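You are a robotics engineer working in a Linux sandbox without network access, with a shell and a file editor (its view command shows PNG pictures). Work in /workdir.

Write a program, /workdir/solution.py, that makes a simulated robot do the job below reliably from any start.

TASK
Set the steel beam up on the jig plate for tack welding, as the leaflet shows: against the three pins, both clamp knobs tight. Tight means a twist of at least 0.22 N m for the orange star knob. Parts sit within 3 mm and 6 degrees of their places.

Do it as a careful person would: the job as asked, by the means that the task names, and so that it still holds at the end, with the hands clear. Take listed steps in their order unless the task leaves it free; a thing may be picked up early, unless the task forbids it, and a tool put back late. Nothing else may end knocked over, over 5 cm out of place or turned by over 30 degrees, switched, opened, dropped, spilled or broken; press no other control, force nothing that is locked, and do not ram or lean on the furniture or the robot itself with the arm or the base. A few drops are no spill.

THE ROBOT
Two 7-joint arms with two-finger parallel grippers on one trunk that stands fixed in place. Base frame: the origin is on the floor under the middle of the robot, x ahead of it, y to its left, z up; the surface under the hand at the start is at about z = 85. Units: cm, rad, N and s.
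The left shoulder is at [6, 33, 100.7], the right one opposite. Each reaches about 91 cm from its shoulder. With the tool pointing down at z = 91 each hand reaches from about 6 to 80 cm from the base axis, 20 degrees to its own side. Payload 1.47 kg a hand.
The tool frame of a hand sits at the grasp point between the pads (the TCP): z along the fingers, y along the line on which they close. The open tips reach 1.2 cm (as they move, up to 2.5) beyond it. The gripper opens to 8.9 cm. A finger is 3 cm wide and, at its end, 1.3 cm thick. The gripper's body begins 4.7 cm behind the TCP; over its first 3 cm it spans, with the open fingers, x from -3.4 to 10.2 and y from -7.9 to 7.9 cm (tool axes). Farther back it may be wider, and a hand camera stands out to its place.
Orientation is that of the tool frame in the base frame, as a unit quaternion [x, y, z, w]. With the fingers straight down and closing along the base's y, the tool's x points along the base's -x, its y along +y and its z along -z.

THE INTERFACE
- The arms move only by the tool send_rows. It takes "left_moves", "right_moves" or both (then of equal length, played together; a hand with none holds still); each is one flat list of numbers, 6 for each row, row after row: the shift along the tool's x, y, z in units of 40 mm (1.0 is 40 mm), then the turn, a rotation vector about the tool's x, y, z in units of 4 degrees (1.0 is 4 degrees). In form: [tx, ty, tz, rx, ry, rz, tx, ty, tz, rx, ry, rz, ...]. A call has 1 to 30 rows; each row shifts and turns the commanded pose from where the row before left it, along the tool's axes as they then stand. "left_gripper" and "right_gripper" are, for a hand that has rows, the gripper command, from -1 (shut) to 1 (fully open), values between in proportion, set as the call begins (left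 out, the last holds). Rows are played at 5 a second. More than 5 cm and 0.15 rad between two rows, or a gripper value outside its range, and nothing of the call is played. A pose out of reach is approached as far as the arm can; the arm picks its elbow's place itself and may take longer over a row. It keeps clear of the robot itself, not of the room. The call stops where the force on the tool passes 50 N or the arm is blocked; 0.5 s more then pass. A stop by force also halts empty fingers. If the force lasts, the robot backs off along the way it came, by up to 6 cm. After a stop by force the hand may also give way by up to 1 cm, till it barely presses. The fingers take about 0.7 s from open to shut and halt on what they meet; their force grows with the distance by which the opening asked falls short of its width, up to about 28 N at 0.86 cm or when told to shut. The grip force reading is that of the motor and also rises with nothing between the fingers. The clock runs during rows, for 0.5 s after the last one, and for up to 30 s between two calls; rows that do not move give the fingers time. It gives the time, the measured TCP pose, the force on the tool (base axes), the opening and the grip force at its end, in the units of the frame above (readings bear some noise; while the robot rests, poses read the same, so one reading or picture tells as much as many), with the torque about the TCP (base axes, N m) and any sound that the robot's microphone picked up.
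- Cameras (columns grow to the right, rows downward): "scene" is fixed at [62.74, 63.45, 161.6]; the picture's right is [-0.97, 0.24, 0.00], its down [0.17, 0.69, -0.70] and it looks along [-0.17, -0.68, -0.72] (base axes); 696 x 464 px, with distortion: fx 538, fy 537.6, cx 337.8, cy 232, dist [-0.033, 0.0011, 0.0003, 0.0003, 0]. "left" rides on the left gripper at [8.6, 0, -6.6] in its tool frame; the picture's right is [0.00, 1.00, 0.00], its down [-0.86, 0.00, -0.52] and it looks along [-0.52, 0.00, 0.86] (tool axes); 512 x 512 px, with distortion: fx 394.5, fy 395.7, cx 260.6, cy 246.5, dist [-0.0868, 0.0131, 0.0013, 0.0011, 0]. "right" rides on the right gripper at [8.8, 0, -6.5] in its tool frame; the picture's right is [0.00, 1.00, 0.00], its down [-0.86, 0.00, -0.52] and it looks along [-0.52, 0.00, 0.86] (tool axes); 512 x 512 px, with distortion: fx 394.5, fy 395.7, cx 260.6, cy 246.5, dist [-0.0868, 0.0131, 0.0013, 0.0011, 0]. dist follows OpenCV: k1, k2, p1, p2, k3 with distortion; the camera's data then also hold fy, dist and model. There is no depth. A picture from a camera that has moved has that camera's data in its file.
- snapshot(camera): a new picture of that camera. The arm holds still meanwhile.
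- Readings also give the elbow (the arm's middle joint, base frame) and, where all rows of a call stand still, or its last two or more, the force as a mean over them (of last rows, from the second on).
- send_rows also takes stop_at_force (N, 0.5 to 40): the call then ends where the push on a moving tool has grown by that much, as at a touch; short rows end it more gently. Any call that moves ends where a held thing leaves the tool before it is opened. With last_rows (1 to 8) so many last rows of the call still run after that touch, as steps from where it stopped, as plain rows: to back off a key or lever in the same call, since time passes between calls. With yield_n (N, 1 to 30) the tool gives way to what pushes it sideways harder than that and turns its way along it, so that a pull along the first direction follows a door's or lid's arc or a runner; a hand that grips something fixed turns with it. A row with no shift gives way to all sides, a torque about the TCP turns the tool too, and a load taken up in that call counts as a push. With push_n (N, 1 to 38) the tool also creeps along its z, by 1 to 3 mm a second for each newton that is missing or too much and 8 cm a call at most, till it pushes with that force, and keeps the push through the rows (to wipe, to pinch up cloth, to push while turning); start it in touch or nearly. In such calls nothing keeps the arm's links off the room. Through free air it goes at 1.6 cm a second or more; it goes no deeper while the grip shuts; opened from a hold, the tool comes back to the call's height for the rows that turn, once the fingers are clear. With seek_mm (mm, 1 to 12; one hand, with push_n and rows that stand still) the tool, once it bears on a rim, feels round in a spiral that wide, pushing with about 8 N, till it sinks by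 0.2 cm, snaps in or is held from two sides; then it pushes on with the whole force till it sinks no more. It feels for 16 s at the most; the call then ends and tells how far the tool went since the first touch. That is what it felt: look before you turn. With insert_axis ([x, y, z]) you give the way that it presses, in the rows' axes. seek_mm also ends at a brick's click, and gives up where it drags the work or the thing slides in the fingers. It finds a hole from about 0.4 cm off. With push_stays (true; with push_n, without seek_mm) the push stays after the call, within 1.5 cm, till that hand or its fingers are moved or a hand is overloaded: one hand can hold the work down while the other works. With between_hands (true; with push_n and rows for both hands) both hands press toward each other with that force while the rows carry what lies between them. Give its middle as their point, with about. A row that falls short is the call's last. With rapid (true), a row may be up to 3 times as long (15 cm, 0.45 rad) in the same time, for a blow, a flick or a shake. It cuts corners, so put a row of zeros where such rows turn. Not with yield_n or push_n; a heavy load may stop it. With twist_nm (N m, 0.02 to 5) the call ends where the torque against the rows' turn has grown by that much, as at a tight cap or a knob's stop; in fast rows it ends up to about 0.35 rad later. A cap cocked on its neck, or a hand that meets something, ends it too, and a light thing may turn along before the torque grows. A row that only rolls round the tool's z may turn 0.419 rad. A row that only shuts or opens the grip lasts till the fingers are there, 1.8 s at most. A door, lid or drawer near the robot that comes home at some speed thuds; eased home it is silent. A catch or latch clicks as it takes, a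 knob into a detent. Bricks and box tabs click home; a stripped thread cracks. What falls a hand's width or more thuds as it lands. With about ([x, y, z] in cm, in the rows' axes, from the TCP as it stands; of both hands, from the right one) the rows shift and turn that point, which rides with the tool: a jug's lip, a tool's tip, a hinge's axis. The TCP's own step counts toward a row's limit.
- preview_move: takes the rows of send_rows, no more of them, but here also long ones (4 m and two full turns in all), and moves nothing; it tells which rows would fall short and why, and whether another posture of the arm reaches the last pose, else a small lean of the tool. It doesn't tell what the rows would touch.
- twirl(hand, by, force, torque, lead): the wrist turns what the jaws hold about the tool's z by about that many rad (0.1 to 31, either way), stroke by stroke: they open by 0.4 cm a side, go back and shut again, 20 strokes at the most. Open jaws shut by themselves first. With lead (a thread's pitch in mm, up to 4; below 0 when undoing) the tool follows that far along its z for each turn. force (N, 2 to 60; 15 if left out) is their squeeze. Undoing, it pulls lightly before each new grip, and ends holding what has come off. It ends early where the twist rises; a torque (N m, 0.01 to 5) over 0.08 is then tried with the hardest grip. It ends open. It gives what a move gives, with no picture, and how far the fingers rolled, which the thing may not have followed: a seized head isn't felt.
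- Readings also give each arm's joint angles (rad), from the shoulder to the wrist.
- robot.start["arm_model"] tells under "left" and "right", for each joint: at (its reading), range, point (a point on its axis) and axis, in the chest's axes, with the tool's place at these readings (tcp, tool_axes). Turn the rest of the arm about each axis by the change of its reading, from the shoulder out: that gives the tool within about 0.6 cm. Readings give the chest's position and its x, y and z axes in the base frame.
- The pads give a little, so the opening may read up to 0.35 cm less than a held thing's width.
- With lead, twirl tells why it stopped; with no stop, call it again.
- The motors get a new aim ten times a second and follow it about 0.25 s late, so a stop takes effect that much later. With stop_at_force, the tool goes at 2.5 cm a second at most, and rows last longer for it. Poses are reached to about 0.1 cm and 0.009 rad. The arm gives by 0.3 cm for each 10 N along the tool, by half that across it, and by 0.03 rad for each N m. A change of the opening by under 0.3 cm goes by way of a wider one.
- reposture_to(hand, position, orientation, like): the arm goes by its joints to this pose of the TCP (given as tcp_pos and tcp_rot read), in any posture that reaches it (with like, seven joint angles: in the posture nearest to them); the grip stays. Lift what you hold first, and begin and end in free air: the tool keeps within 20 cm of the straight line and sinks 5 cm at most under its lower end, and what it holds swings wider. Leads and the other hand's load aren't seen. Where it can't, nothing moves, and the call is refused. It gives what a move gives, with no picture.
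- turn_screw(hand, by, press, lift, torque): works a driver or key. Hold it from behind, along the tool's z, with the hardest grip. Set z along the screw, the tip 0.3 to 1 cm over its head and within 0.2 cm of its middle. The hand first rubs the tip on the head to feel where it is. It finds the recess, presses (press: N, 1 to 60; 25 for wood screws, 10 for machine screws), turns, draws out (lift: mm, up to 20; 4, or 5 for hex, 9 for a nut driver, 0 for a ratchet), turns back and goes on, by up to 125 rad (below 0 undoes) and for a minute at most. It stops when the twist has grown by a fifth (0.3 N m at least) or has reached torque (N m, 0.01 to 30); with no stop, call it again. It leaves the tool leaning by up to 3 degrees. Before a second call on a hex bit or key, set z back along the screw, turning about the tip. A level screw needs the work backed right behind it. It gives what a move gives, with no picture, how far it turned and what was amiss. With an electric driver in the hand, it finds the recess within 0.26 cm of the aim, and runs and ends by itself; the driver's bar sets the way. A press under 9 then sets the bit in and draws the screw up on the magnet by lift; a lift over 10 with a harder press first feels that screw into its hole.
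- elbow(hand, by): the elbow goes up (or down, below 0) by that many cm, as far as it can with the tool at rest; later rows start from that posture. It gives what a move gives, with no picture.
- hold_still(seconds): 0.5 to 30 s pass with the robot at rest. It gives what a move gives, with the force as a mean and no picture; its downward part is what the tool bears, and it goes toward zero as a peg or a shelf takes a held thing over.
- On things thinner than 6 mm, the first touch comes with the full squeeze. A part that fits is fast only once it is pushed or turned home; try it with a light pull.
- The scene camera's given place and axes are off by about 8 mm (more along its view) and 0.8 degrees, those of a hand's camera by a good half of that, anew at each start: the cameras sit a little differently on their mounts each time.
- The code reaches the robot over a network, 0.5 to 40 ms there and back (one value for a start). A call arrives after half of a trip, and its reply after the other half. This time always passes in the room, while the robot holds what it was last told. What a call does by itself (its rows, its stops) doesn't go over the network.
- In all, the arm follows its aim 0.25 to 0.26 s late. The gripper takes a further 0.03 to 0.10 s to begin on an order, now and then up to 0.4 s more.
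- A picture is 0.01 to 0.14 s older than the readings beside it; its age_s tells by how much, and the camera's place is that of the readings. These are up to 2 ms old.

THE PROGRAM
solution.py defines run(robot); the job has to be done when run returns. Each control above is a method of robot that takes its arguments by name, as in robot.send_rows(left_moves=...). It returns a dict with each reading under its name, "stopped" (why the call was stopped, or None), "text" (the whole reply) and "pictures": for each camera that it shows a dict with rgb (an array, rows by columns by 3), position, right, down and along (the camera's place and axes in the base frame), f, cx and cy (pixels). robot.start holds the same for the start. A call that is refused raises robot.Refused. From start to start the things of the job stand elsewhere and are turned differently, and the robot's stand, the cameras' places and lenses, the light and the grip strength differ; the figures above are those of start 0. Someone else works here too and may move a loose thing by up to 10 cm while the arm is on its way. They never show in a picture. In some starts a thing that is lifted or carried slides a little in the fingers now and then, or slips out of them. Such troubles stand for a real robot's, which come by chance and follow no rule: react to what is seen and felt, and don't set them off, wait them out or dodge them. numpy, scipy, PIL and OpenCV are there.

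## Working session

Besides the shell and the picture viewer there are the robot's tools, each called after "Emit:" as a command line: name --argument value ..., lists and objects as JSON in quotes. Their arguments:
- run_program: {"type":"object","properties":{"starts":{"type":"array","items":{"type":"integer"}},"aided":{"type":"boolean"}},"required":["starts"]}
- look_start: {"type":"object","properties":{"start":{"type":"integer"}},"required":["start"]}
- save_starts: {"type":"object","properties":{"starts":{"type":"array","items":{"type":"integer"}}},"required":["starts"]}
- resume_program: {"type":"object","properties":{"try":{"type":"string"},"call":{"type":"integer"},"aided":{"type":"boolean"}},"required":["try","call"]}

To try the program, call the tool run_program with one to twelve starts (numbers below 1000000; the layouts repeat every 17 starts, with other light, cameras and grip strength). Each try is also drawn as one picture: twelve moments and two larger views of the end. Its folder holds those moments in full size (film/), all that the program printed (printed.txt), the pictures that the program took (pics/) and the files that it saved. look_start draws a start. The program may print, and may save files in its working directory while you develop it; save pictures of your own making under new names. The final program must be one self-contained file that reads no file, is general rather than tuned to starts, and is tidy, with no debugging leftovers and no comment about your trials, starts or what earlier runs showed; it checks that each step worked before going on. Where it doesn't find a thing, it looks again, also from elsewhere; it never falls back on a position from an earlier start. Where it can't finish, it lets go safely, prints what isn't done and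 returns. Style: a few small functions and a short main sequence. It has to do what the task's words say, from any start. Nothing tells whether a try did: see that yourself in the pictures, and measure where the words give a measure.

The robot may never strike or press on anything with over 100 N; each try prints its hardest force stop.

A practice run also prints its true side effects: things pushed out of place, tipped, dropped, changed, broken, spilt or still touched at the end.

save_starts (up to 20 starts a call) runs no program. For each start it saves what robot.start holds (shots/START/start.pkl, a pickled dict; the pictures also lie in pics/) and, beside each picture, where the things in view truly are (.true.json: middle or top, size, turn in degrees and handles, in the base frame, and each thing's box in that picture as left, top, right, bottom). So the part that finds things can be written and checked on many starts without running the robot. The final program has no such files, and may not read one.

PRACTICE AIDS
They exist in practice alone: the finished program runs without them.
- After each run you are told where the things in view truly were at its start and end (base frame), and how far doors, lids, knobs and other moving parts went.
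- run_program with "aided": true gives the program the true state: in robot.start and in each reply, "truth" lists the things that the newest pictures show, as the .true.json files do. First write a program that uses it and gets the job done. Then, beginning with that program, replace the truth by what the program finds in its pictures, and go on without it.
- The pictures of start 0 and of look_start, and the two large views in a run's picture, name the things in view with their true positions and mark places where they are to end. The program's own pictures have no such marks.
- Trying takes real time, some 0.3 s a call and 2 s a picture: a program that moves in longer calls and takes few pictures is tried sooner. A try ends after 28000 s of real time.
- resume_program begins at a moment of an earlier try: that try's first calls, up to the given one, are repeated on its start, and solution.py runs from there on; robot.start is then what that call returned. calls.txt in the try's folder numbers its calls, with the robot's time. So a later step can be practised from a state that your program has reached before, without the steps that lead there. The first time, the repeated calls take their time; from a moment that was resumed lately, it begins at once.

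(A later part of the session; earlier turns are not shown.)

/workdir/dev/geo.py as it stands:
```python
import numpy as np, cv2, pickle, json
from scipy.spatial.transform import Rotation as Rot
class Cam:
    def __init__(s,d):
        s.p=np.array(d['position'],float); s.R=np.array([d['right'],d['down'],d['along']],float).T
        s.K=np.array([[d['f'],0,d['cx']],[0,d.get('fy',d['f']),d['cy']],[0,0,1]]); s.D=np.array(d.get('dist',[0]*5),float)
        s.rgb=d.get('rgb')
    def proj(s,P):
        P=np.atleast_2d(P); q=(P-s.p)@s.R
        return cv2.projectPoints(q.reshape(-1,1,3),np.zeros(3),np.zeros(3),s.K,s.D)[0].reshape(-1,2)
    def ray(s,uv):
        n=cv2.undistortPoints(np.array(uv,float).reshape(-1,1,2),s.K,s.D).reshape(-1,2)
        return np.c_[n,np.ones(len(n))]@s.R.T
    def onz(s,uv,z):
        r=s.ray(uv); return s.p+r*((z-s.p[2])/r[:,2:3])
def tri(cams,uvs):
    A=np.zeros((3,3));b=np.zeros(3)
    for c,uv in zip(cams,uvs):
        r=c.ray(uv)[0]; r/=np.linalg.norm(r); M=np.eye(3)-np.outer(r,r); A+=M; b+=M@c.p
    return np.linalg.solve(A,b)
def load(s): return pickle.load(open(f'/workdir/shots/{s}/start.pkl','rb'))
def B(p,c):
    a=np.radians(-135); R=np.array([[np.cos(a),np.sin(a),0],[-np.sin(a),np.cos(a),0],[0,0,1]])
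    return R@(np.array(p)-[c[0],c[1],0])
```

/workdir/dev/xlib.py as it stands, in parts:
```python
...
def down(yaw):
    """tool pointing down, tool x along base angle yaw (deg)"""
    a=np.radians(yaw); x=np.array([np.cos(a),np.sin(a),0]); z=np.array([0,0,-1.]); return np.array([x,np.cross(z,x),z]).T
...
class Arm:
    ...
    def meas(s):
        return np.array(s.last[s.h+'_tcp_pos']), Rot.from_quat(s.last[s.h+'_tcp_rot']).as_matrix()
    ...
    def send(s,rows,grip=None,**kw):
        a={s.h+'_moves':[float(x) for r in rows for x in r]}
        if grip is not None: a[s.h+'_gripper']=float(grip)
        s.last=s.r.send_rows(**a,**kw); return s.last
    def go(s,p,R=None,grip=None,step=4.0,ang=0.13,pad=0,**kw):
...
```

View /workdir/pics/a.png

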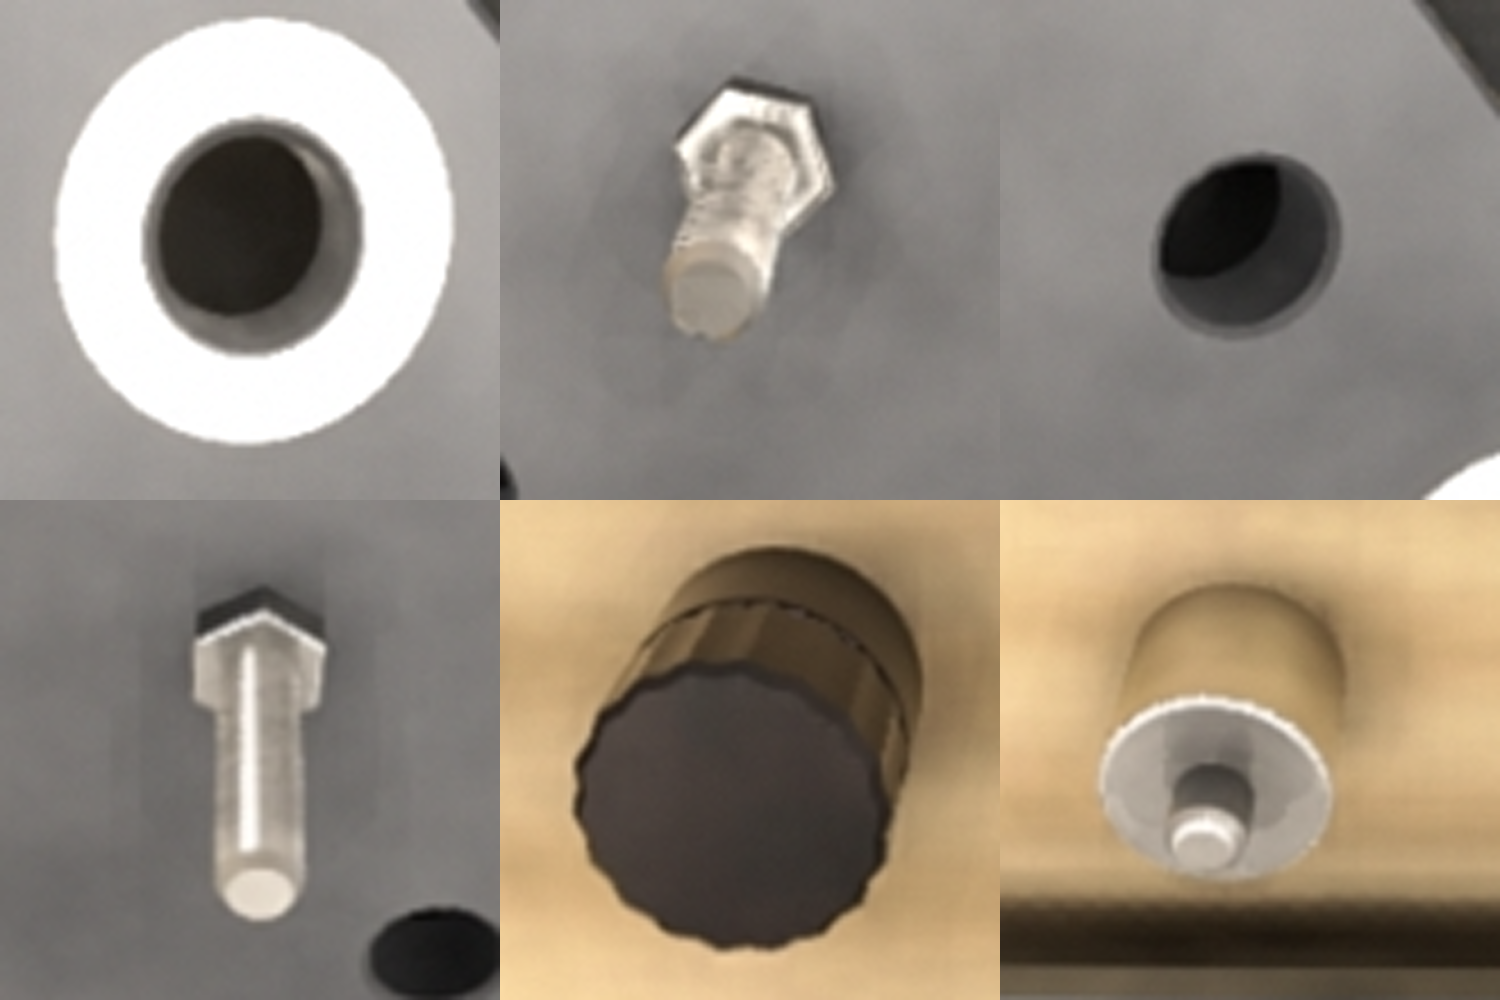

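```bash
cd /workdir/dev; cat >> geo.py <<'E'
def adj(c,d):
    import copy
    c=copy.copy(c); U,_,Vt=np.linalg.svd(c.R); R=U@Vt; c.p=c.p+R@d[:3]; c.R=R@Rot.from_rotvec(d[3:6]).as_matrix(); return c
def rect(c,o,ex,ey,xr,yr,ppc=50,grid=1,gamma=1):
    xs=np.arange(xr[0],xr[1],1/ppc); ys=np.arange(yr[1],yr[0],-1/ppc); X,Y=np.meshgrid(xs,ys)
    P=np.array(o)+X[...,None]*ex+Y[...,None]*ey
    q=(P-c.p)@c.R; x=q[...,0]/q[...,2]; y=q[...,1]/q[...,2]; r=x*x+y*y; k1,k2,p1,p2,_=c.D; f=1+k1*r+k2*r*r
    u=c.K[0,0]*(x*f+2*p1*x*y+p2*(r+2*x*x))+c.K[0,2]; v=c.K[1,1]*(y*f+p1*(r+2*y*y)+2*p2*x*y)+c.K[1,2]
    im=cv2.remap(np.ascontiguousarray(c.rgb[...,::-1]),u.astype(np.float32),v.astype(np.float32),cv2.INTER_CUBIC)
    im=(255*(im/255.)**gamma).astype(np.uint8)
    if grid:
        for gx in np.arange(np.ceil(xr[0]),xr[1],grid):
            for gy in np.arange(np.ceil(yr[0]),yr[1],grid):
                cv2.drawMarker(im,(int(round((gx-xr[0])*ppc)),int(round((yr[1]-gy)*ppc))),(0,0,255),cv2.MARKER_CROSS,5)
            cv2.putText(im,'%g'%gx,(int((gx-xr[0])*ppc)-5,12),0,.4,(0,160,0))
        for gy in np.arange(np.ceil(yr[0]),yr[1],grid): cv2.putText(im,'%g'%gy,(0,int((yr[1]-gy)*ppc)+4),0,.4,(0,160,0))
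    return im
def stack(ims,axis=0):
    m=max(i.shape[1-axis] for i in ims)
    return np.concatenate([np.pad(i,[(0,4 if axis==0 else m-i.shape[0]),(0,4 if axis==1 else m-i.shape[1]),(0,0)]) for i in ims],axis)
E
cat > m1.py <<'E'
from geo import *
x=np.load('cal15.npy')
V=[adj(Cam(pickle.load(open(f'../runs/004_start15/v{k}.pkl','rb'))),x[4:10]) for k in range(20)]
c=np.array([47.73,-1.78,0]); bx=np.array([-1,-1,0])/2**.5; by=np.array([1,-1,0])/2**.5; bz=np.array([0,0,1.])
W=lambda x,y,z: c+bx*x+by*y+bz*z
a=[rect(V[10],W(-6.05,10.45,88.5),bx,by,(-10,10),(-3.3,3.3),70),rect(V[10],W(-6.05,-1.2,88.5),bx,by,(-10,10),(-2,2),70),rect(V[9],W(-6.05,3.35,87),bx,bz,(-10,10),(-.5,4.5),70,gamma=.6),rect(V[10],W(-6.05,3.65,90.6),bx,by,(-10,10),(-1,1),70)]
b=[rect(V[13],W(7.42,-1.48,89.4),by,-bx,(-6,6),(-1.5,1.5),55),rect(V[15],W(8.52,-1.48,87),by,bz,(-6,6),(-.5,3),55),rect(V[7],W(-7.42,-11.53,90),bx,by,(-2,2),(-2,2),55)]
cv2.imwrite('../pics/a.png',stack([stack(a),stack(b)],1))
E
python3 m1.py
```

```text
(no output)
```

View /workdir/pics/a.png

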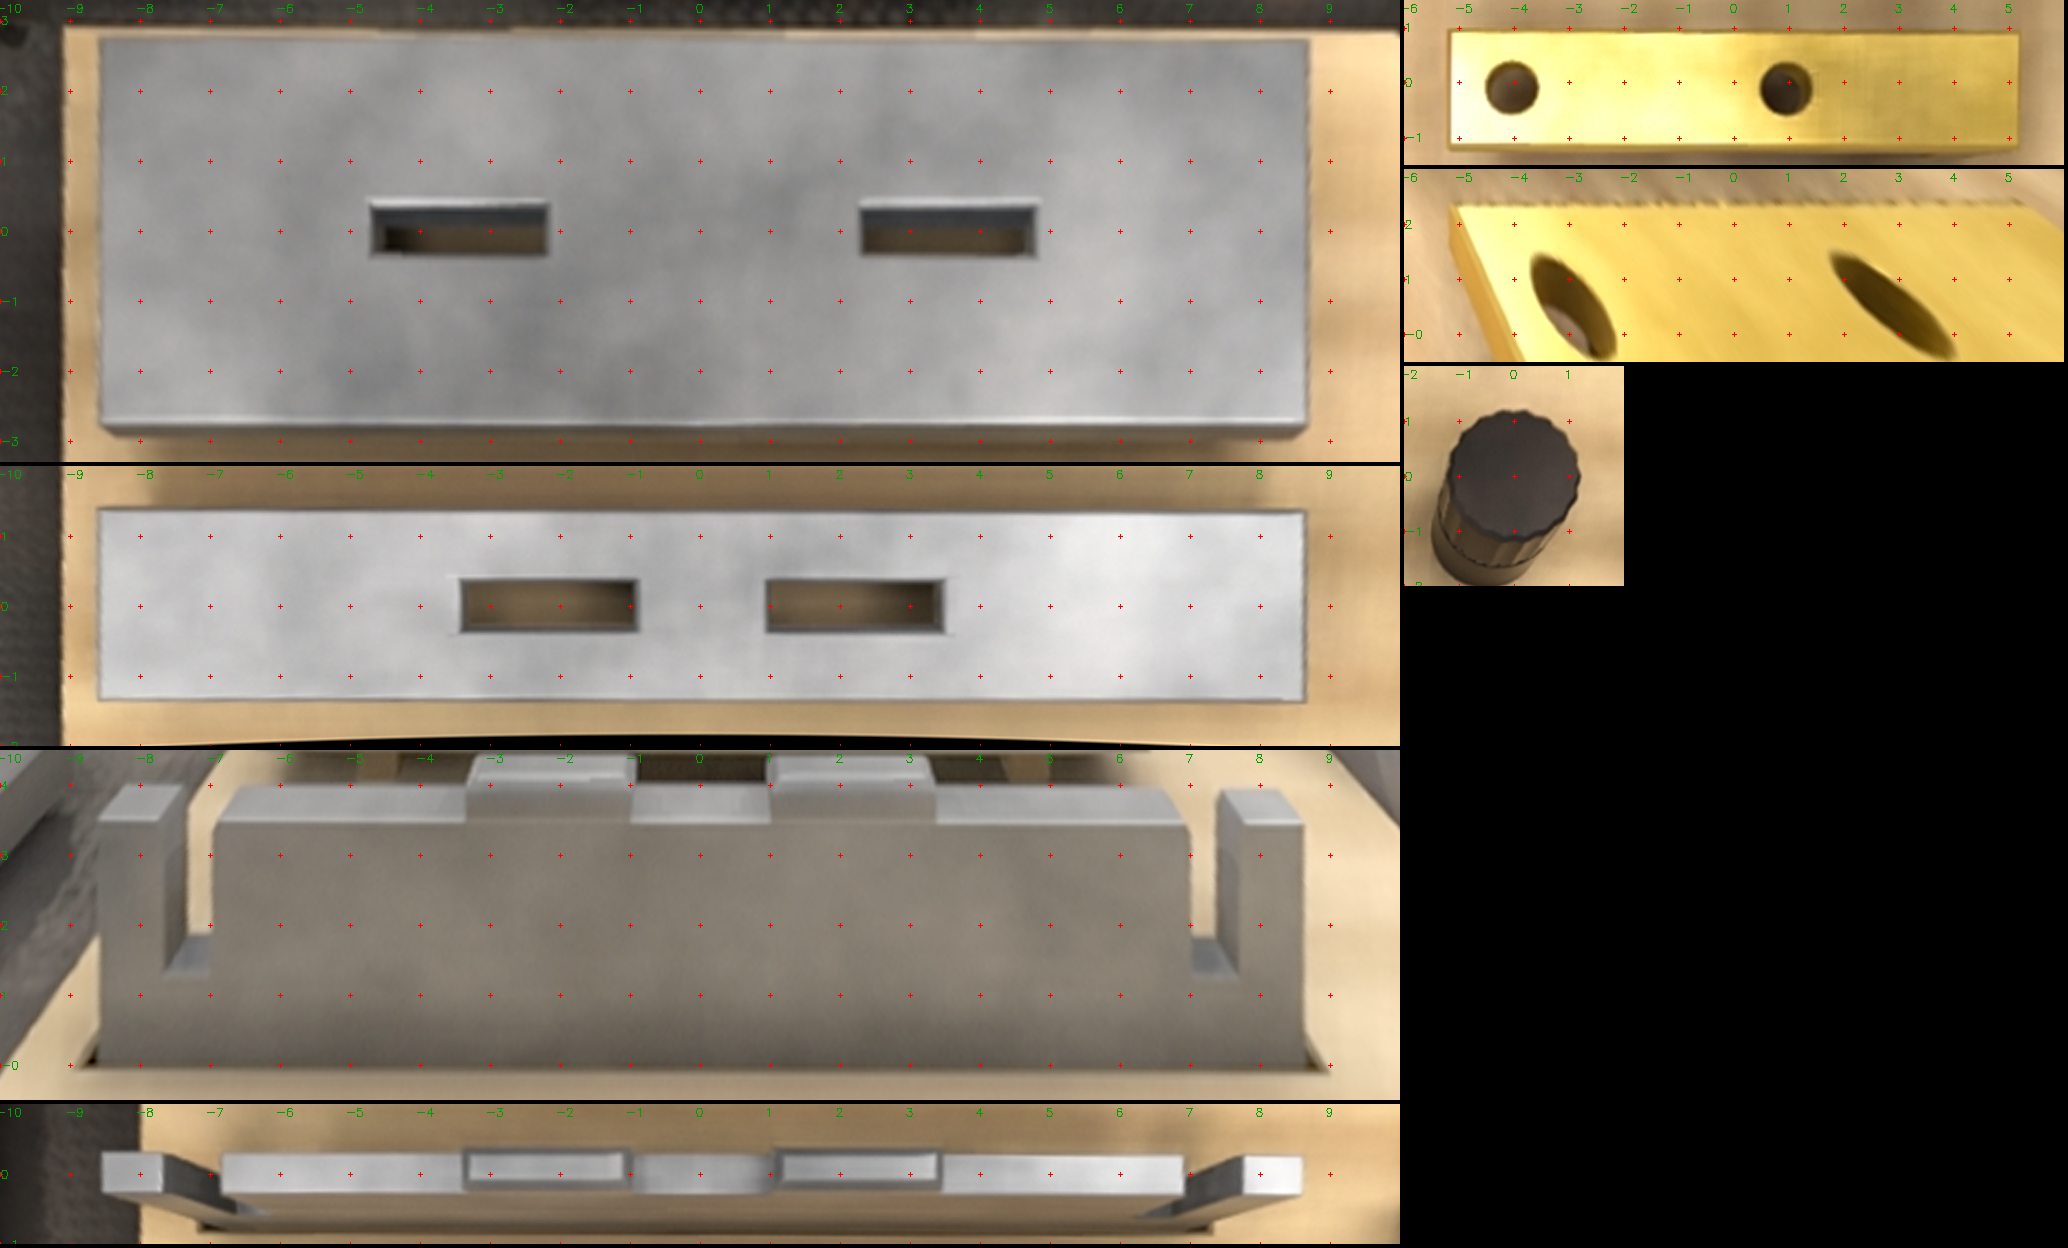

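```bash
cd /workdir/dev
cat > x4.py <<'E'
def hp(h,p,rel,tilt=0):
    az=np.degrees(np.arctan2(p[1]-(33 if h=='left' else -33),p[0]-6))
    a=np.radians(az)
    return Rot.from_rotvec(np.radians(tilt)*np.array([np.sin(a),-np.cos(a),0])).as_matrix()@down(az+rel+180)
def path(A,p0,r0,p1,r1,t0=0,t1=0):
    p0=np.array(p0,float);p1=np.array(p1,float)
    n=int(np.ceil(max(np.linalg.norm(p1-p0)/4,abs(r1-r0)/6.5,abs(t1-t0)/5,1)))
    rows=[]
    for i in range(1,n+1):
        f=i/n; p=p0+(p1-p0)*f; R=hp(A.h,p,r0+(r1-r0)*f,t0+(t1-t0)*f)
        rows+=A.rows(p,R,n=1); A.p,A.R=p,R
    for i in range(0,len(rows),30): r=A.send(rows[i:i+30])
    rep(A,'path')
def rep(A,tag,p=None):
    r=A.last; mp,mR=A.meas()
    print(tag,r['time_s'],np.round(A.p,2),'err',np.round(mp-(A.p if p is None else p),2),np.round(Rot.from_matrix(A.R.T@mR).as_rotvec(),3),r[A.h+'_joint angles'],r[A.h+'_elbow'][2],r['stopped'],'OUT' if 'out of reach' in r['text'] else '')
def fine(A):
    p=A.p.copy()
    for i in range(4):
        e=p-A.meas()[0]
        if np.linalg.norm(e)<.04: break
        rows=A.rows(A.p+e*.8,A.R,n=1); A.p=A.p+e*.8; A.send(rows); rep(A,'   fine',p)
def run(robot):
    L=Arm(robot,'left'); R=Arm(robot,'right')
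    R.go([20,-45,115])
    p=L.p; rel=-np.degrees(np.arctan2(p[1]-33,p[0]-6)); t=0
    t0=time.time()
    for p1,r1,t1 in [([62,30,100],180,0),([62,30,94],180,0),([66,20,94],330,0),([45,10,98],90,0),([45,10,93],90,0),([70,25,95],20,0),([70,25,94],200,0),([74,25,94],200,0),([78,25,94],180,15),([62,30,94],180,0)]:
        path(L,p,rel,p1,r1,t,t1); p,rel,t=p1,r1,t1
        fine(L)
    print('real',time.time()-t0)
    for z in (90,93,96):
      for d in (68,69,69.5,70,70.5,71):
        q=np.array([6+d,33,z]); rows=L.rows(q,hp('left',q,180),n=8)
        print(z,d,robot.preview_move(left_moves=[float(x) for r in rows for x in r])['text'][:130])
E
cat xlib.py x4.py > ../solution.py
```

```text
(no output)
```

Emit:
run_program --starts '[2]'

```text
start 2: the program ran to its end; ended at 62 s after 65 calls; force stops 0; side effects: none; picture: runs/006_start2/film.png
truly, at the start (base frame, cm): jig plate middle [77.8, 21.2, 87.8], turned -135.0 degrees; black locating pin middle [55.9, 15.6, 87.8], turned -135.0 degrees; black locating pin middle [51.9, 11.6, 87.8], turned -135.0 degrees; black locating pin middle [47.9, 7.6, 87.8], turned -135.0 degrees; wide flange middle [66.5, -4.9, 88.2], turned -135.0 degrees; notched web middle [61.7, -0.1, 88.2], turned -135.0 degrees; blued gusset middle [56.6, -14.1, 87.6], turned -45.0 degrees; blued gusset middle [53.0, -17.7, 87.6], turned -45.0 degrees; narrow flange middle [58.2, 3.3, 88.2], turned -135.0 degrees; silver heel post middle [59.7, 11.7, 87.7], turned -135.0 degrees; gold clamp strap middle [48.5, -6.0, 88.2], turned -135.0 degrees; silver heel post middle [55.8, 7.7, 87.7], turned -135.0 degrees; gold clamp strap middle [44.9, -9.6, 88.2], turned -135.0 degrees; orange star knob middle [44.5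, 4.1, 88.3], turned -135.0 degrees; orange star knob middle [38.2, -2.5, 88.3], turned -135.0 degrees; jig parts board middle [54.8, -1.8, 86.7], turned -135.0 degrees
truly, at the end (base frame, cm): jig plate middle [77.8, 21.2, 87.8], turned -135.0 degrees; black locating pin middle [55.9, 15.6, 87.8], turned -135.0 degrees; black locating pin middle [51.9, 11.6, 87.8], turned -135.0 degrees; black locating pin middle [47.9, 7.6, 87.8], turned -135.0 degrees; wide flange middle [66.5, -4.9, 88.2], turned -135.0 degrees; notched web middle [61.7, -0.1, 88.2], turned -135.0 degrees; blued gusset middle [56.6, -14.1, 87.6], turned -45.0 degrees; blued gusset middle [53.0, -17.7, 87.6], turned -45.0 degrees; narrow flange middle [58.2, 3.3, 88.2], turned -135.0 degrees; silver heel post middle [59.7, 11.7, 87.7], turned -135.0 degrees; gold clamp strap middle [48.5, -6.0, 88.2], turned -135.0 degrees; silver heel post middle [55.8, 7.7, 87.7], turned -135.0 degrees; gold clamp strap middle [44.9, -9.6, 88.2], turned -135.0 degrees; orange star knob middle [44.5, 4.1, 88.3], turned -135.0 degrees; orange star knob middle [38.2, -2.5, 88.3], turned -135.0 degrees; jig parts board middle [54.8, -1.8, 86.7], turned -135.0 degrees
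6 -0.12  0.01] [ 0.002 -0.002 -0.003] [0.435, 0.998, -0.808, 0.784, 0.653, 1.545, 0.133] 113.44 None 
path 55.0 [78. 25. 94.] err [ 0.   -0.03 -0.17] [-0.001 -0.003 -0.002] [0.541, 0.888, -0.784, 1.094, 0.668, 1.122, -0.286] 116.34 None 
   fine 55.7 [78.   25.02 94.14] err [ 0.01 -0.01 -0.09] [-0.001 -0.003 -0.004] [0.541, 0.887, -0.784, 1.093, 0.668, 1.124, -0.284] 116.34 None 
   fine 56.4 [77.99 25.03 94.21] err [ 0.04  0.09 -0.08] [-0.001 -0.003 -0.004] [0.538, 0.887, -0.784, 1.091, 0.668, 1.124, -0.286] 116.34 None 
   fine 57.1 [77.96 24.96 94.27] err [ 0.02 -0.06  0.03] [-0.001 -0.003 -0.004] [0.541, 0.885, -0.785, 1.093, 0.667, 1.126, -0.283] 116.46 None 
   fine 57.8 [77.94 25.01 94.25] err [-0.1  -0.01  0.15] [-0.001 -0.003 -0.004] [0.545, 0.88, -0.785, 1.1, 0.665, 1.124, -0.284] 116.37 None 
path 59.3 [62. 30. 94.] err [-0.13 -0.22 -0.14] [-0.002  0.    -0.004] [0.873, 0.52, -1.005, 1.689, 0.471, 1.196, -0.302] 124.64 None 
   fine 60.0 [62.1  30.18 94.11] err [ 0.03 -0.06 -0.03] [-0.    -0.004 -0.002] [0.86, 0.527, -1.0, 1.676, 0.471, 1.206, -0.305] 124.64 None 
   fine 60.8 [62.08 30.22 94.14] err [ 0.    0.11 -0.05] [-0.    -0.004 -0.004] [0.86, 0.525, -1.002, 1.679, 0.469, 1.204, -0.307] 124.49 None 
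   fine 61.5 [62.08 30.14 94.18] err [ 0.07 -0.01  0.08] [-0.    -0.004 -0.004] [0.86, 0.527, -1.002, 1.674, 0.469, 1.208, -0.304] 124.49 None 
   fine 62.2 [62.02 30.14 94.11] err [-0.06  0.02 -0.01] [-0.    -0.004 -0.004] [0.864, 0.524, -1.002, 1.681, 0.469, 1.203, -0.304] 124.72 None 
real 49.41670250892639
90 68 every row is in reach
90 69 every row is in reach
90 69.5 every row is in reach
90 70 every row is in reach
90 70.5 every row is in reach
90 71 every row is in reach
93 68 every row is in reach
93 69 every row is in reach
93 69.5 every row is in reach
93 70 every row is in reach
93 70.5 every row is in reach
93 71 left hand would fall short: row 8 (row 8: the arm is stretched; short by 0.7 cm and 0.0 rad; no clear posture reaches the last pos
96 68 every row is in reach
96 69 every row is in reach
96 69.5 every row is in reach
96 70 left hand would fall short: row 8 (row 8: the arm is stretched; short by 0.6 cm and 0.0 rad; no clear posture reaches the last pos
96 70.5 left hand would fall short: row 8 (row 8: the arm is stretched; short by 1.0 cm and 0.0 rad; no clear posture reaches the last pos
96 71 left hand would fall short: row 8 (row 8: the arm is stretched; short by 1.5 cm and 0.0 rad; no clear posture reaches the last pos
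```

```bash
cd /workdir; cat $(ls -d runs/* | tail -1)/printed.txt | cut -c1-175 | head -48
```

```text
right t 3.5 go [ 20. -45. 115.] err [ 0.25 -0.16 -0.08] [0. 0. 0.] F [0.8, 0.1, 0.6] w 8.9 stop None pics []
path 8.9 [ 62.  30. 100.] err [ 0.02 -0.04 -0.01] [-0.002 -0.002 -0.004] [0.44, 0.323, -0.464, 1.569, 0.15, 1.286, -0.096] 126.94 None 
   fine 9.6 [ 61.98  30.03 100.01] err [ 0.06  0.03 -0.03] [-0.002 -0.002 -0.002] [0.438, 0.325, -0.464, 1.567, 0.152, 1.286, -0.099] 127.28 None 
   fine 10.3 [ 61.94  30.01 100.03] err [-0.05 -0.04 -0.06] [-0.002 -0.002  0.   ] [0.442, 0.319, -0.463, 1.574, 0.148, 1.285, -0.098] 127.38 None 
   fine 11.0 [ 61.98  30.04 100.08] err [-0.05 -0.03 -0.06] [-0.002 -0.002  0.   ] [0.442, 0.319, -0.463, 1.574, 0.148, 1.285, -0.098] 127.38 None 
   fine 11.7 [ 62.02  30.06 100.13] err [0.   0.   0.12] [-0.002 -0.002 -0.002] [0.438, 0.323, -0.463, 1.566, 0.15, 1.29, -0.098] 127.38 None 
path 12.6 [62. 30. 94.] err [-0.09  0.06 -0.1 ] [-0.002 -0.002  0.   ] [0.483, 0.363, -0.503, 1.703, 0.192, 1.127, -0.129] 126.55 None 
   fine 13.3 [62.07 29.95 94.08] err [-0.05 -0.03 -0.07] [-0.002 -0.002  0.   ] [0.483, 0.363, -0.503, 1.7, 0.192, 1.129, -0.127] 126.34 None 
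   fine 14.1 [62.11 29.98 94.14] err [ 0.06  0.01 -0.09] [-0.002 -0.002  0.   ] [0.48, 0.368, -0.501, 1.693, 0.194, 1.131, -0.129] 126.07 None 
   fine 14.8 [62.06 29.97 94.21] err [ 0.05 -0.05  0.12] [-0.002 -0.002 -0.002] [0.482, 0.365, -0.501, 1.691, 0.192, 1.136, -0.127] 126.49 None 
   fine 15.5 [62.02 30.01 94.11] err [ 0.11  0.09 -0.01] [-0.002 -0.002  0.   ] [0.48, 0.368, -0.501, 1.691, 0.194, 1.134, -0.131] 126.6 None 
path 20.8 [66. 20. 94.] err [-0.01 -0.08 -0.15] [-0.003 -0.001 -0.002] [0.785, 0.66, -0.815, 1.405, 0.483, 1.281, 2.347] 121.8 None 
   fine 21.5 [66.01 20.06 94.12] err [ 0.01 -0.01 -0.04] [-0.001 -0.002 -0.   ] [0.782, 0.658, -0.813, 1.401, 0.483, 1.285, 2.346] 121.8 None 
   fine 22.2 [66.   20.07 94.15] err [ 0.   -0.02 -0.04] [-0.001 -0.002 -0.   ] [0.784, 0.658, -0.813, 1.401, 0.483, 1.285, 2.346] 121.8 None 
   fine 23.0 [66.   20.09 94.18] err [0.   0.01 0.07] [-0.001 -0.002 -0.   ] [0.782, 0.658, -0.815, 1.398, 0.482, 1.288, 2.346] 121.91 None 
   fine 23.7 [66.   20.08 94.13] err [0.   0.01 0.06] [-0.001 -0.002 -0.   ] [0.782, 0.658, -0.815, 1.398, 0.482, 1.288, 2.346] 121.91 None 
path 32.1 [45. 10. 98.] err [ 0.15  0.12 -0.08] [-0.002 -0.001  0.007] [0.82, -0.061, -0.284, 2.072, -0.019, 1.131, -1.566] 130.29 None 
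   fine 32.8 [44.88  9.9  98.06] err [-0.02 -0.1   0.  ] [-0.003  0.001  0.002] [0.824, -0.063, -0.281, 2.07, -0.019, 1.134, -1.557] 130.29 None 
   fine 33.5 [44.9   9.98 98.06] err [ 0.   -0.09 -0.01] [-0.003  0.001  0.002] [0.822, -0.063, -0.283, 2.07, -0.019, 1.134, -1.557] 130.19 None 
   fine 34.3 [44.9  10.06 98.07] err [-0.05  0.06  0.  ] [-0.003  0.001  0.002] [0.822, -0.068, -0.283, 2.075, -0.021, 1.133, -1.557] 130.28 None 
   fine 35.0 [44.94 10.01 98.07] err [-0.01 -0.09  0.  ] [-0.003  0.001  0.002] [0.822, -0.063, -0.281, 2.07, -0.019, 1.134, -1.557] 130.35 None 
path 35.9 [45. 10. 93.] err [-0.1  -0.06  0.02] [-0.003  0.001  0.002] [0.813, -0.014, -0.278, 2.166, -0.005, 0.993, -1.567] 129.8 None 
   fine 36.6 [45.08 10.05 92.98] err [ 0.03  0.01 -0.01] [-0.003  0.001  0.002] [0.812, -0.014, -0.278, 2.166, -0.005, 0.991, -1.571] 130.07 None 
path 39.5 [70. 25. 95.] err [-0.12  0.07  0.17] [-0.002  0.002 -0.002] [0.347, 0.667, -0.353, 1.182, 0.222, 1.332, -2.904] 120.62 None 
   fine 40.2 [70.1  24.94 94.86] err [ 0.02 -0.11  0.08] [-0.002  0.002 -0.002] [0.347, 0.672, -0.351, 1.175, 0.222, 1.332, -2.901] 120.56 None 
   fine 40.9 [70.08 25.03 94.8 ] err [ 0.02  0.   -0.19] [-0.002  0.002 -0.002] [0.346, 0.674, -0.351, 1.178, 0.222, 1.326, -2.902] 120.53 None 
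   fine 41.6 [70.06 25.03 94.95] err [ 0.03 -0.02 -0.08] [-0.002  0.002 -0.002] [0.346, 0.674, -0.351, 1.176, 0.222, 1.33, -2.902] 120.3 None 
   fine 42.4 [70.04 25.05 95.02] err [ 0.06  0.11 -0.04] [-0.002  0.002 -0.002] [0.342, 0.674, -0.351, 1.175, 0.222, 1.332, -2.904] 120.54 None 
path 48.5 [70. 25. 94.] err [ 0.01 -0.01 -0.24] [-0.002  0.002 -0.006] [0.649, 0.824, -0.895, 1.192, 0.623, 1.391, 0.051] 118.12 None 
   fine 49.2 [69.99 25.01 94.19] err [ 0.03  0.02 -0.04] [-0.002  0.002 -0.002] [0.646, 0.822, -0.894, 1.185, 0.62, 1.398, 0.051] 118.34 None 
   fine 49.9 [69.97 24.99 94.22] err [0.03 0.02 0.  ] [-0.004  0.002 -0.002] [0.646, 0.822, -0.894, 1.185, 0.62, 1.398, 0.051] 118.34 None 
path 50.6 [74. 25. 94.] err [ 0.27  0.21 -0.1 ] [ 0.002  0.002 -0.001] [0.419, 1.012, -0.806, 0.759, 0.658, 1.548, 0.129] 113.07 None 
   fine 51.4 [73.78 24.83 94.08] err [-0.1   0.11 -0.28] [ 0.    -0.002 -0.003] [0.44, 0.995, -0.812, 0.806, 0.654, 1.532, 0.124] 113.35 None 
   fine 52.1 [73.86 24.74 94.3 ] err [-0.03 -0.01 -0.08] [ 0.002 -0.002 -0.003] [0.433, 1.0, -0.808, 0.785, 0.654, 1.545, 0.131] 113.59 None 
   fine 52.8 [73.89 24.75 94.37] err [-0.06 -0.14  0.02] [ 0.002 -0.002 -0.003] [0.435, 0.998, -0.808, 0.784, 0.653, 1.546, 0.133] 113.44 None 
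   fine 53.5 [73.94 24.86 94.35] err [-0.06 -0.12  0.01] [ 0.002 -0.002 -0.003] [0.435, 0.998, -0.808, 0.784, 0.653, 1.545, 0.133] 113.44 None 
path 55.0 [78. 25. 94.] err [ 0.   -0.03 -0.17] [-0.001 -0.003 -0.002] [0.541, 0.888, -0.784, 1.094, 0.668, 1.122, -0.286] 116.34 None 
   fine 55.7 [78.   25.02 94.14] err [ 0.01 -0.01 -0.09] [-0.001 -0.003 -0.004] [0.541, 0.887, -0.784, 1.093, 0.668, 1.124, -0.284] 116.34 None 
   fine 56.4 [77.99 25.03 94.21] err [ 0.04  0.09 -0.08] [-0.001 -0.003 -0.004] [0.538, 0.887, -0.784, 1.091, 0.668, 1.124, -0.286] 116.34 None 
   fine 57.1 [77.96 24.96 94.27] err [ 0.02 -0.06  0.03] [-0.001 -0.003 -0.004] [0.541, 0.885, -0.785, 1.093, 0.667, 1.126, -0.283] 116.46 None 
   fine 57.8 [77.94 25.01 94.25] err [-0.1  -0.01  0.15] [-0.001 -0.003 -0.004] [0.545, 0.88, -0.785, 1.1, 0.665, 1.124, -0.284] 116.37 None 
path 59.3 [62. 30. 94.] err [-0.13 -0.22 -0.14] [-0.002  0.    -0.004] [0.873, 0.52, -1.005, 1.689, 0.471, 1.196, -0.302] 124.64 None 
   fine 60.0 [62.1  30.18 94.11] err [ 0.03 -0.06 -0.03] [-0.    -0.004 -0.002] [0.86, 0.527, -1.0, 1.676, 0.471, 1.206, -0.305] 124.64 None 
   fine 60.8 [62.08 30.22 94.14] err [ 0.    0.11 -0.05] [-0.    -0.004 -0.004] [0.86, 0.525, -1.002, 1.679, 0.469, 1.204, -0.307] 124.49 None 
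   fine 61.5 [62.08 30.14 94.18] err [ 0.07 -0.01  0.08] [-0.    -0.004 -0.004] [0.86, 0.527, -1.002, 1.674, 0.469, 1.208, -0.304] 124.49 None 
   fine 62.2 [62.02 30.14 94.11] err [-0.06  0.02 -0.01] [-0.    -0.004 -0.004] [0.864, 0.524, -1.002, 1.681, 0.469, 1.203, -0.304] 124.72 None 
real 49.41670250892639
90 68 every row is in reach
```

```bash
cd /workdir/dev; cat > m2.py <<'E'
from geo import *
bx=np.array([-1,-1,0])/2**.5; by=np.array([1,-1,0])/2**.5
rows=[]
for s in [0,1,4,5,7,12,13,16]:
    d=load(s); t=json.load(open(f'../shots/{s}/pics/000_scene.true.json'))['things']; b=[x for x in t if x['name']=='jig parts board'][0]['centre']
    rows.append(stack([rect(Cam(d['pictures'][c]),[b[0],b[1],85],bx,by,(-60,30),(-30,30),3.6,10) for c in('scene','left','right')],1))
cv2.imwrite('../pics/a.png',stack([stack(rows[:4]),stack(rows[4:])],1))
E
python3 m2.py
```

```text
(no output)
```

View /workdir/pics/a.png

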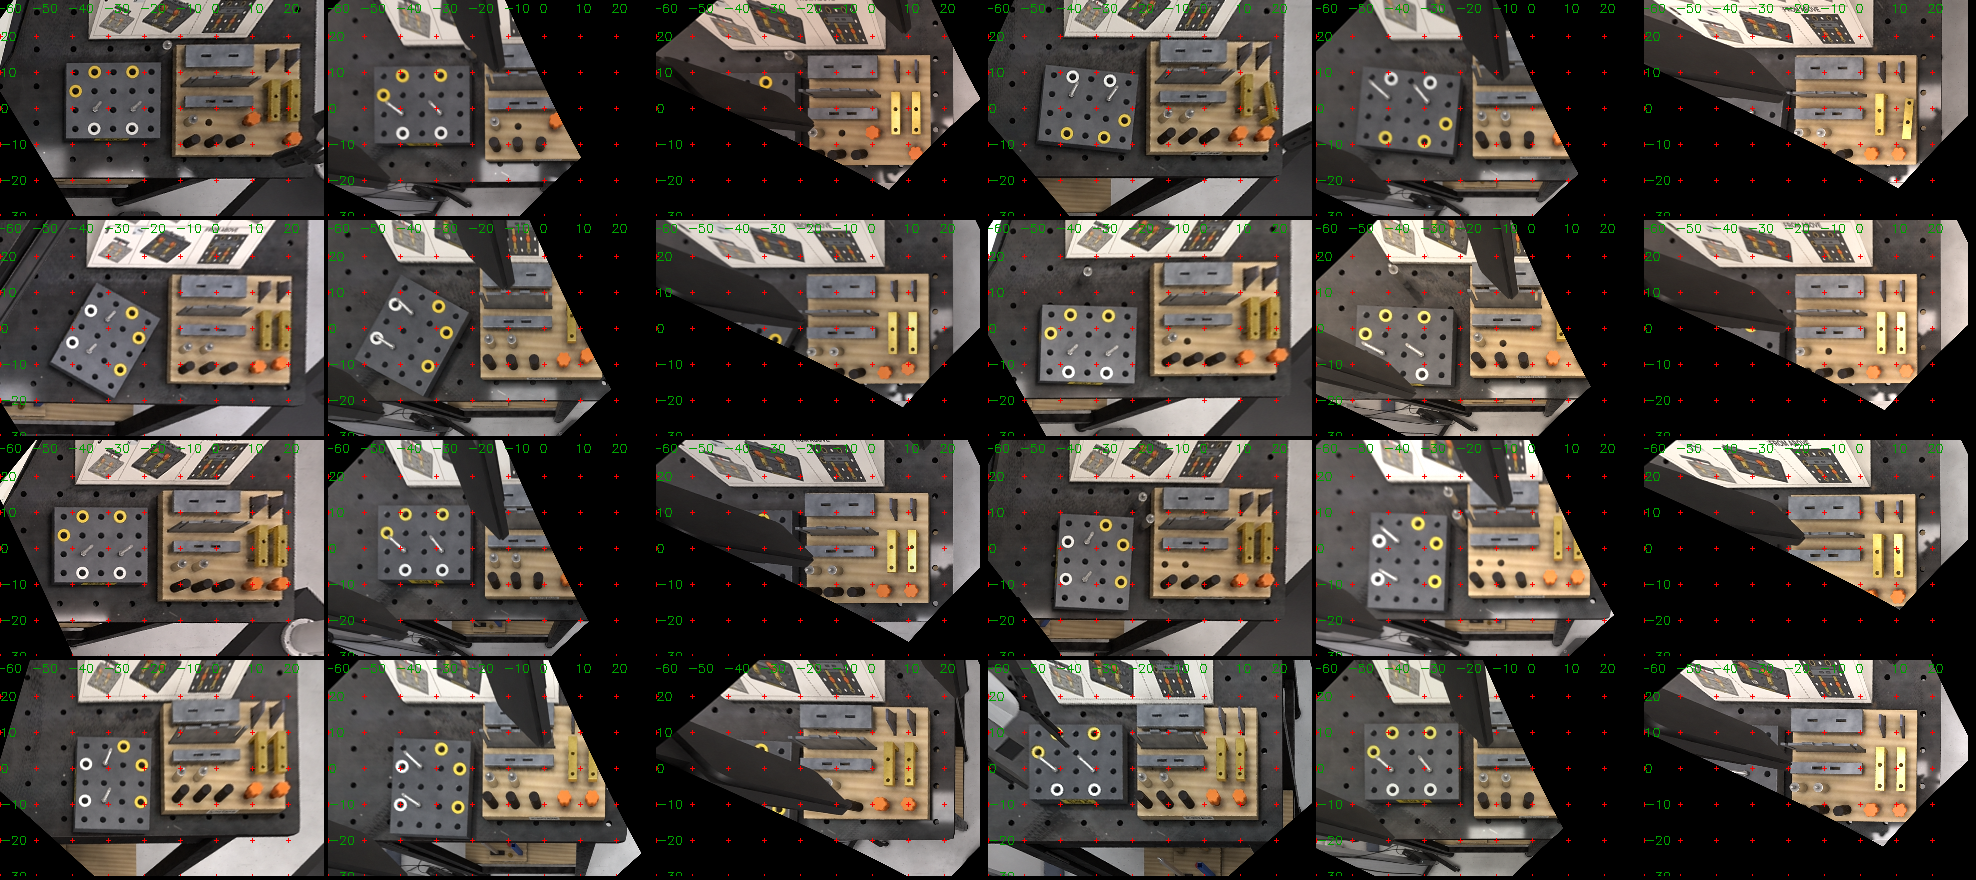

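```bash
cd /workdir/dev; cat > m3.py <<'E'
from geo import *
ims=[]
for g,w in [(-1,0),(-.8,.78),(-.5,2.19),(.2,5.29)]:
    d=pickle.load(open(f'../runs/005_start2/g{g}.pkl','rb')); c=Cam(d); p,R=d['tcp']
    im=(255*(d['rgb'][...,::-1]/255.)**.5).astype(np.uint8).copy()
    tip=2.44-5.9+np.sqrt(5.9**2-(w/2-.8)**2)
    for s in(-1,1):
        P=np.array([[x,s*y,z] for x in(-1.5,1.5) for y in(w/2,w/2+1.3) for z in(tip,tip-4)])
        uv=c.proj(P@R.T+p)
        for i in range(8):
            for b in(1,2,4):
                if not i&b: cv2.line(im,tuple(uv[i].astype(int)),tuple(uv[i|b].astype(int)),(0,0,255))
    ims.append(im)
a=cv2.imread('../runs/005_start2/film/05_25s.png') if 0 else None
s16=load(16)['pictures']['scene']['rgb'][60:230,130:330,::-1]; s7=load(7)['pictures']['scene']['rgb'][60:230,380:580,::-1]; s5=load(5)['pictures']['scene']['rgb'][0:170,496:696,::-1]
z=lambda a:cv2.resize((255*(a/255.)**.6).astype(np.uint8),None,fx=3.4,fy=3.4,interpolation=cv2.INTER_CUBIC)
cv2.imwrite('../pics/a.png',stack([stack(ims,1),stack([z(s16),z(s7),z(s5)],1)]))
E
python3 m3.py
```

```text
(no output)
```

View /workdir/pics/a.png

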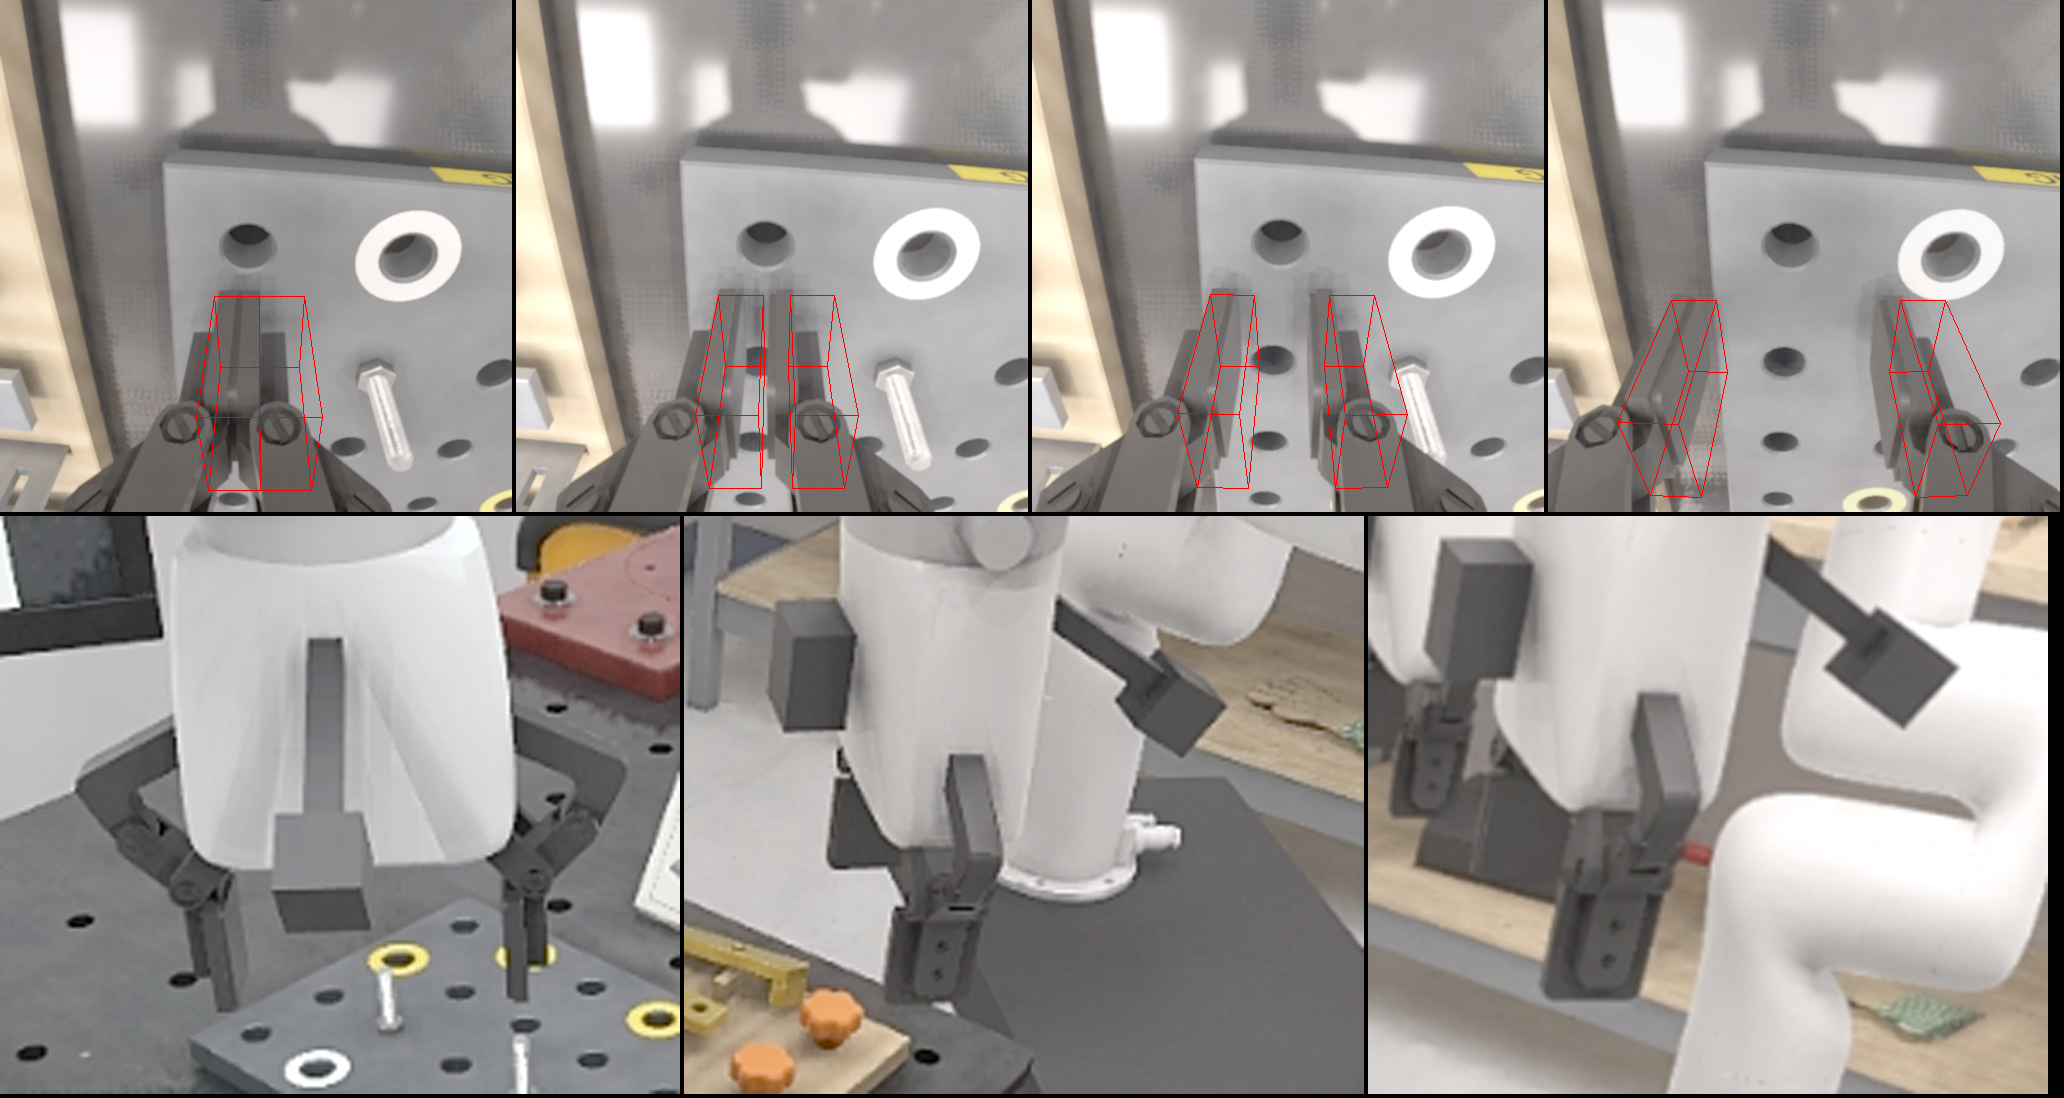

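```bash
cd /workdir/dev; cat > m1.py <<'E'
from geo import *
x=np.load('cal15.npy')
V=[adj(Cam(pickle.load(open(f'../runs/004_start15/v{k}.pkl','rb'))),x[4:10]) for k in range(20)]
c=np.array([47.73,-1.78,-.1]); bx=np.array([-1,-1,0])/2**.5; by=np.array([1,-1,0])/2**.5; bz=np.array([0,0,1.])
W=lambda x,y,z: c+bx*x+by*y+bz*z
a=[rect(V[12],W(7.42,9.97,89.8),bx,by,(-2,2),(-3,2),80),rect(V[16],W(5.45,-11.22,89.6),bx,by,(-2.5,2.5),(-2.5,2.5),80),rect(V[7],W(-7.42,-6.03,89),bx,by,(-2.5,2.5),(-2.5,2.5),80),rect(V[7],W(-7.42,-6.03,89.8),bx,by,(-2.5,2.5),(-2.5,2.5),80)]
b=[rect(V[9],W(7.12,9.97,85.4),by,bz,(-3.5,3.5),(0,5),80,gamma=.7),rect(V[14],W(5.45,-11.22,87),bx,bz,(-2.5,2.5),(-2,3),80),rect(V[15],W(6.32,-1.48,87),by,bz,(-6,6),(-1,4),80)]
s16=load(16)['pictures']['scene']['rgb'][250:400,370:580,::-1];s15=load(7)['pictures']['scene']['rgb'][150:240,300:445,::-1]
cv2.imwrite('../pics/a.png',stack([stack(a,1),stack(b,1),stack([cv2.resize(s16,None,fx=4,fy=4,interpolation=cv2.INTER_CUBIC),cv2.resize(s15,None,fx=6.6,fy=6.6,interpolation=cv2.INTER_CUBIC)],1)]))
E
python3 m1.py
```

```text
(no output)
```

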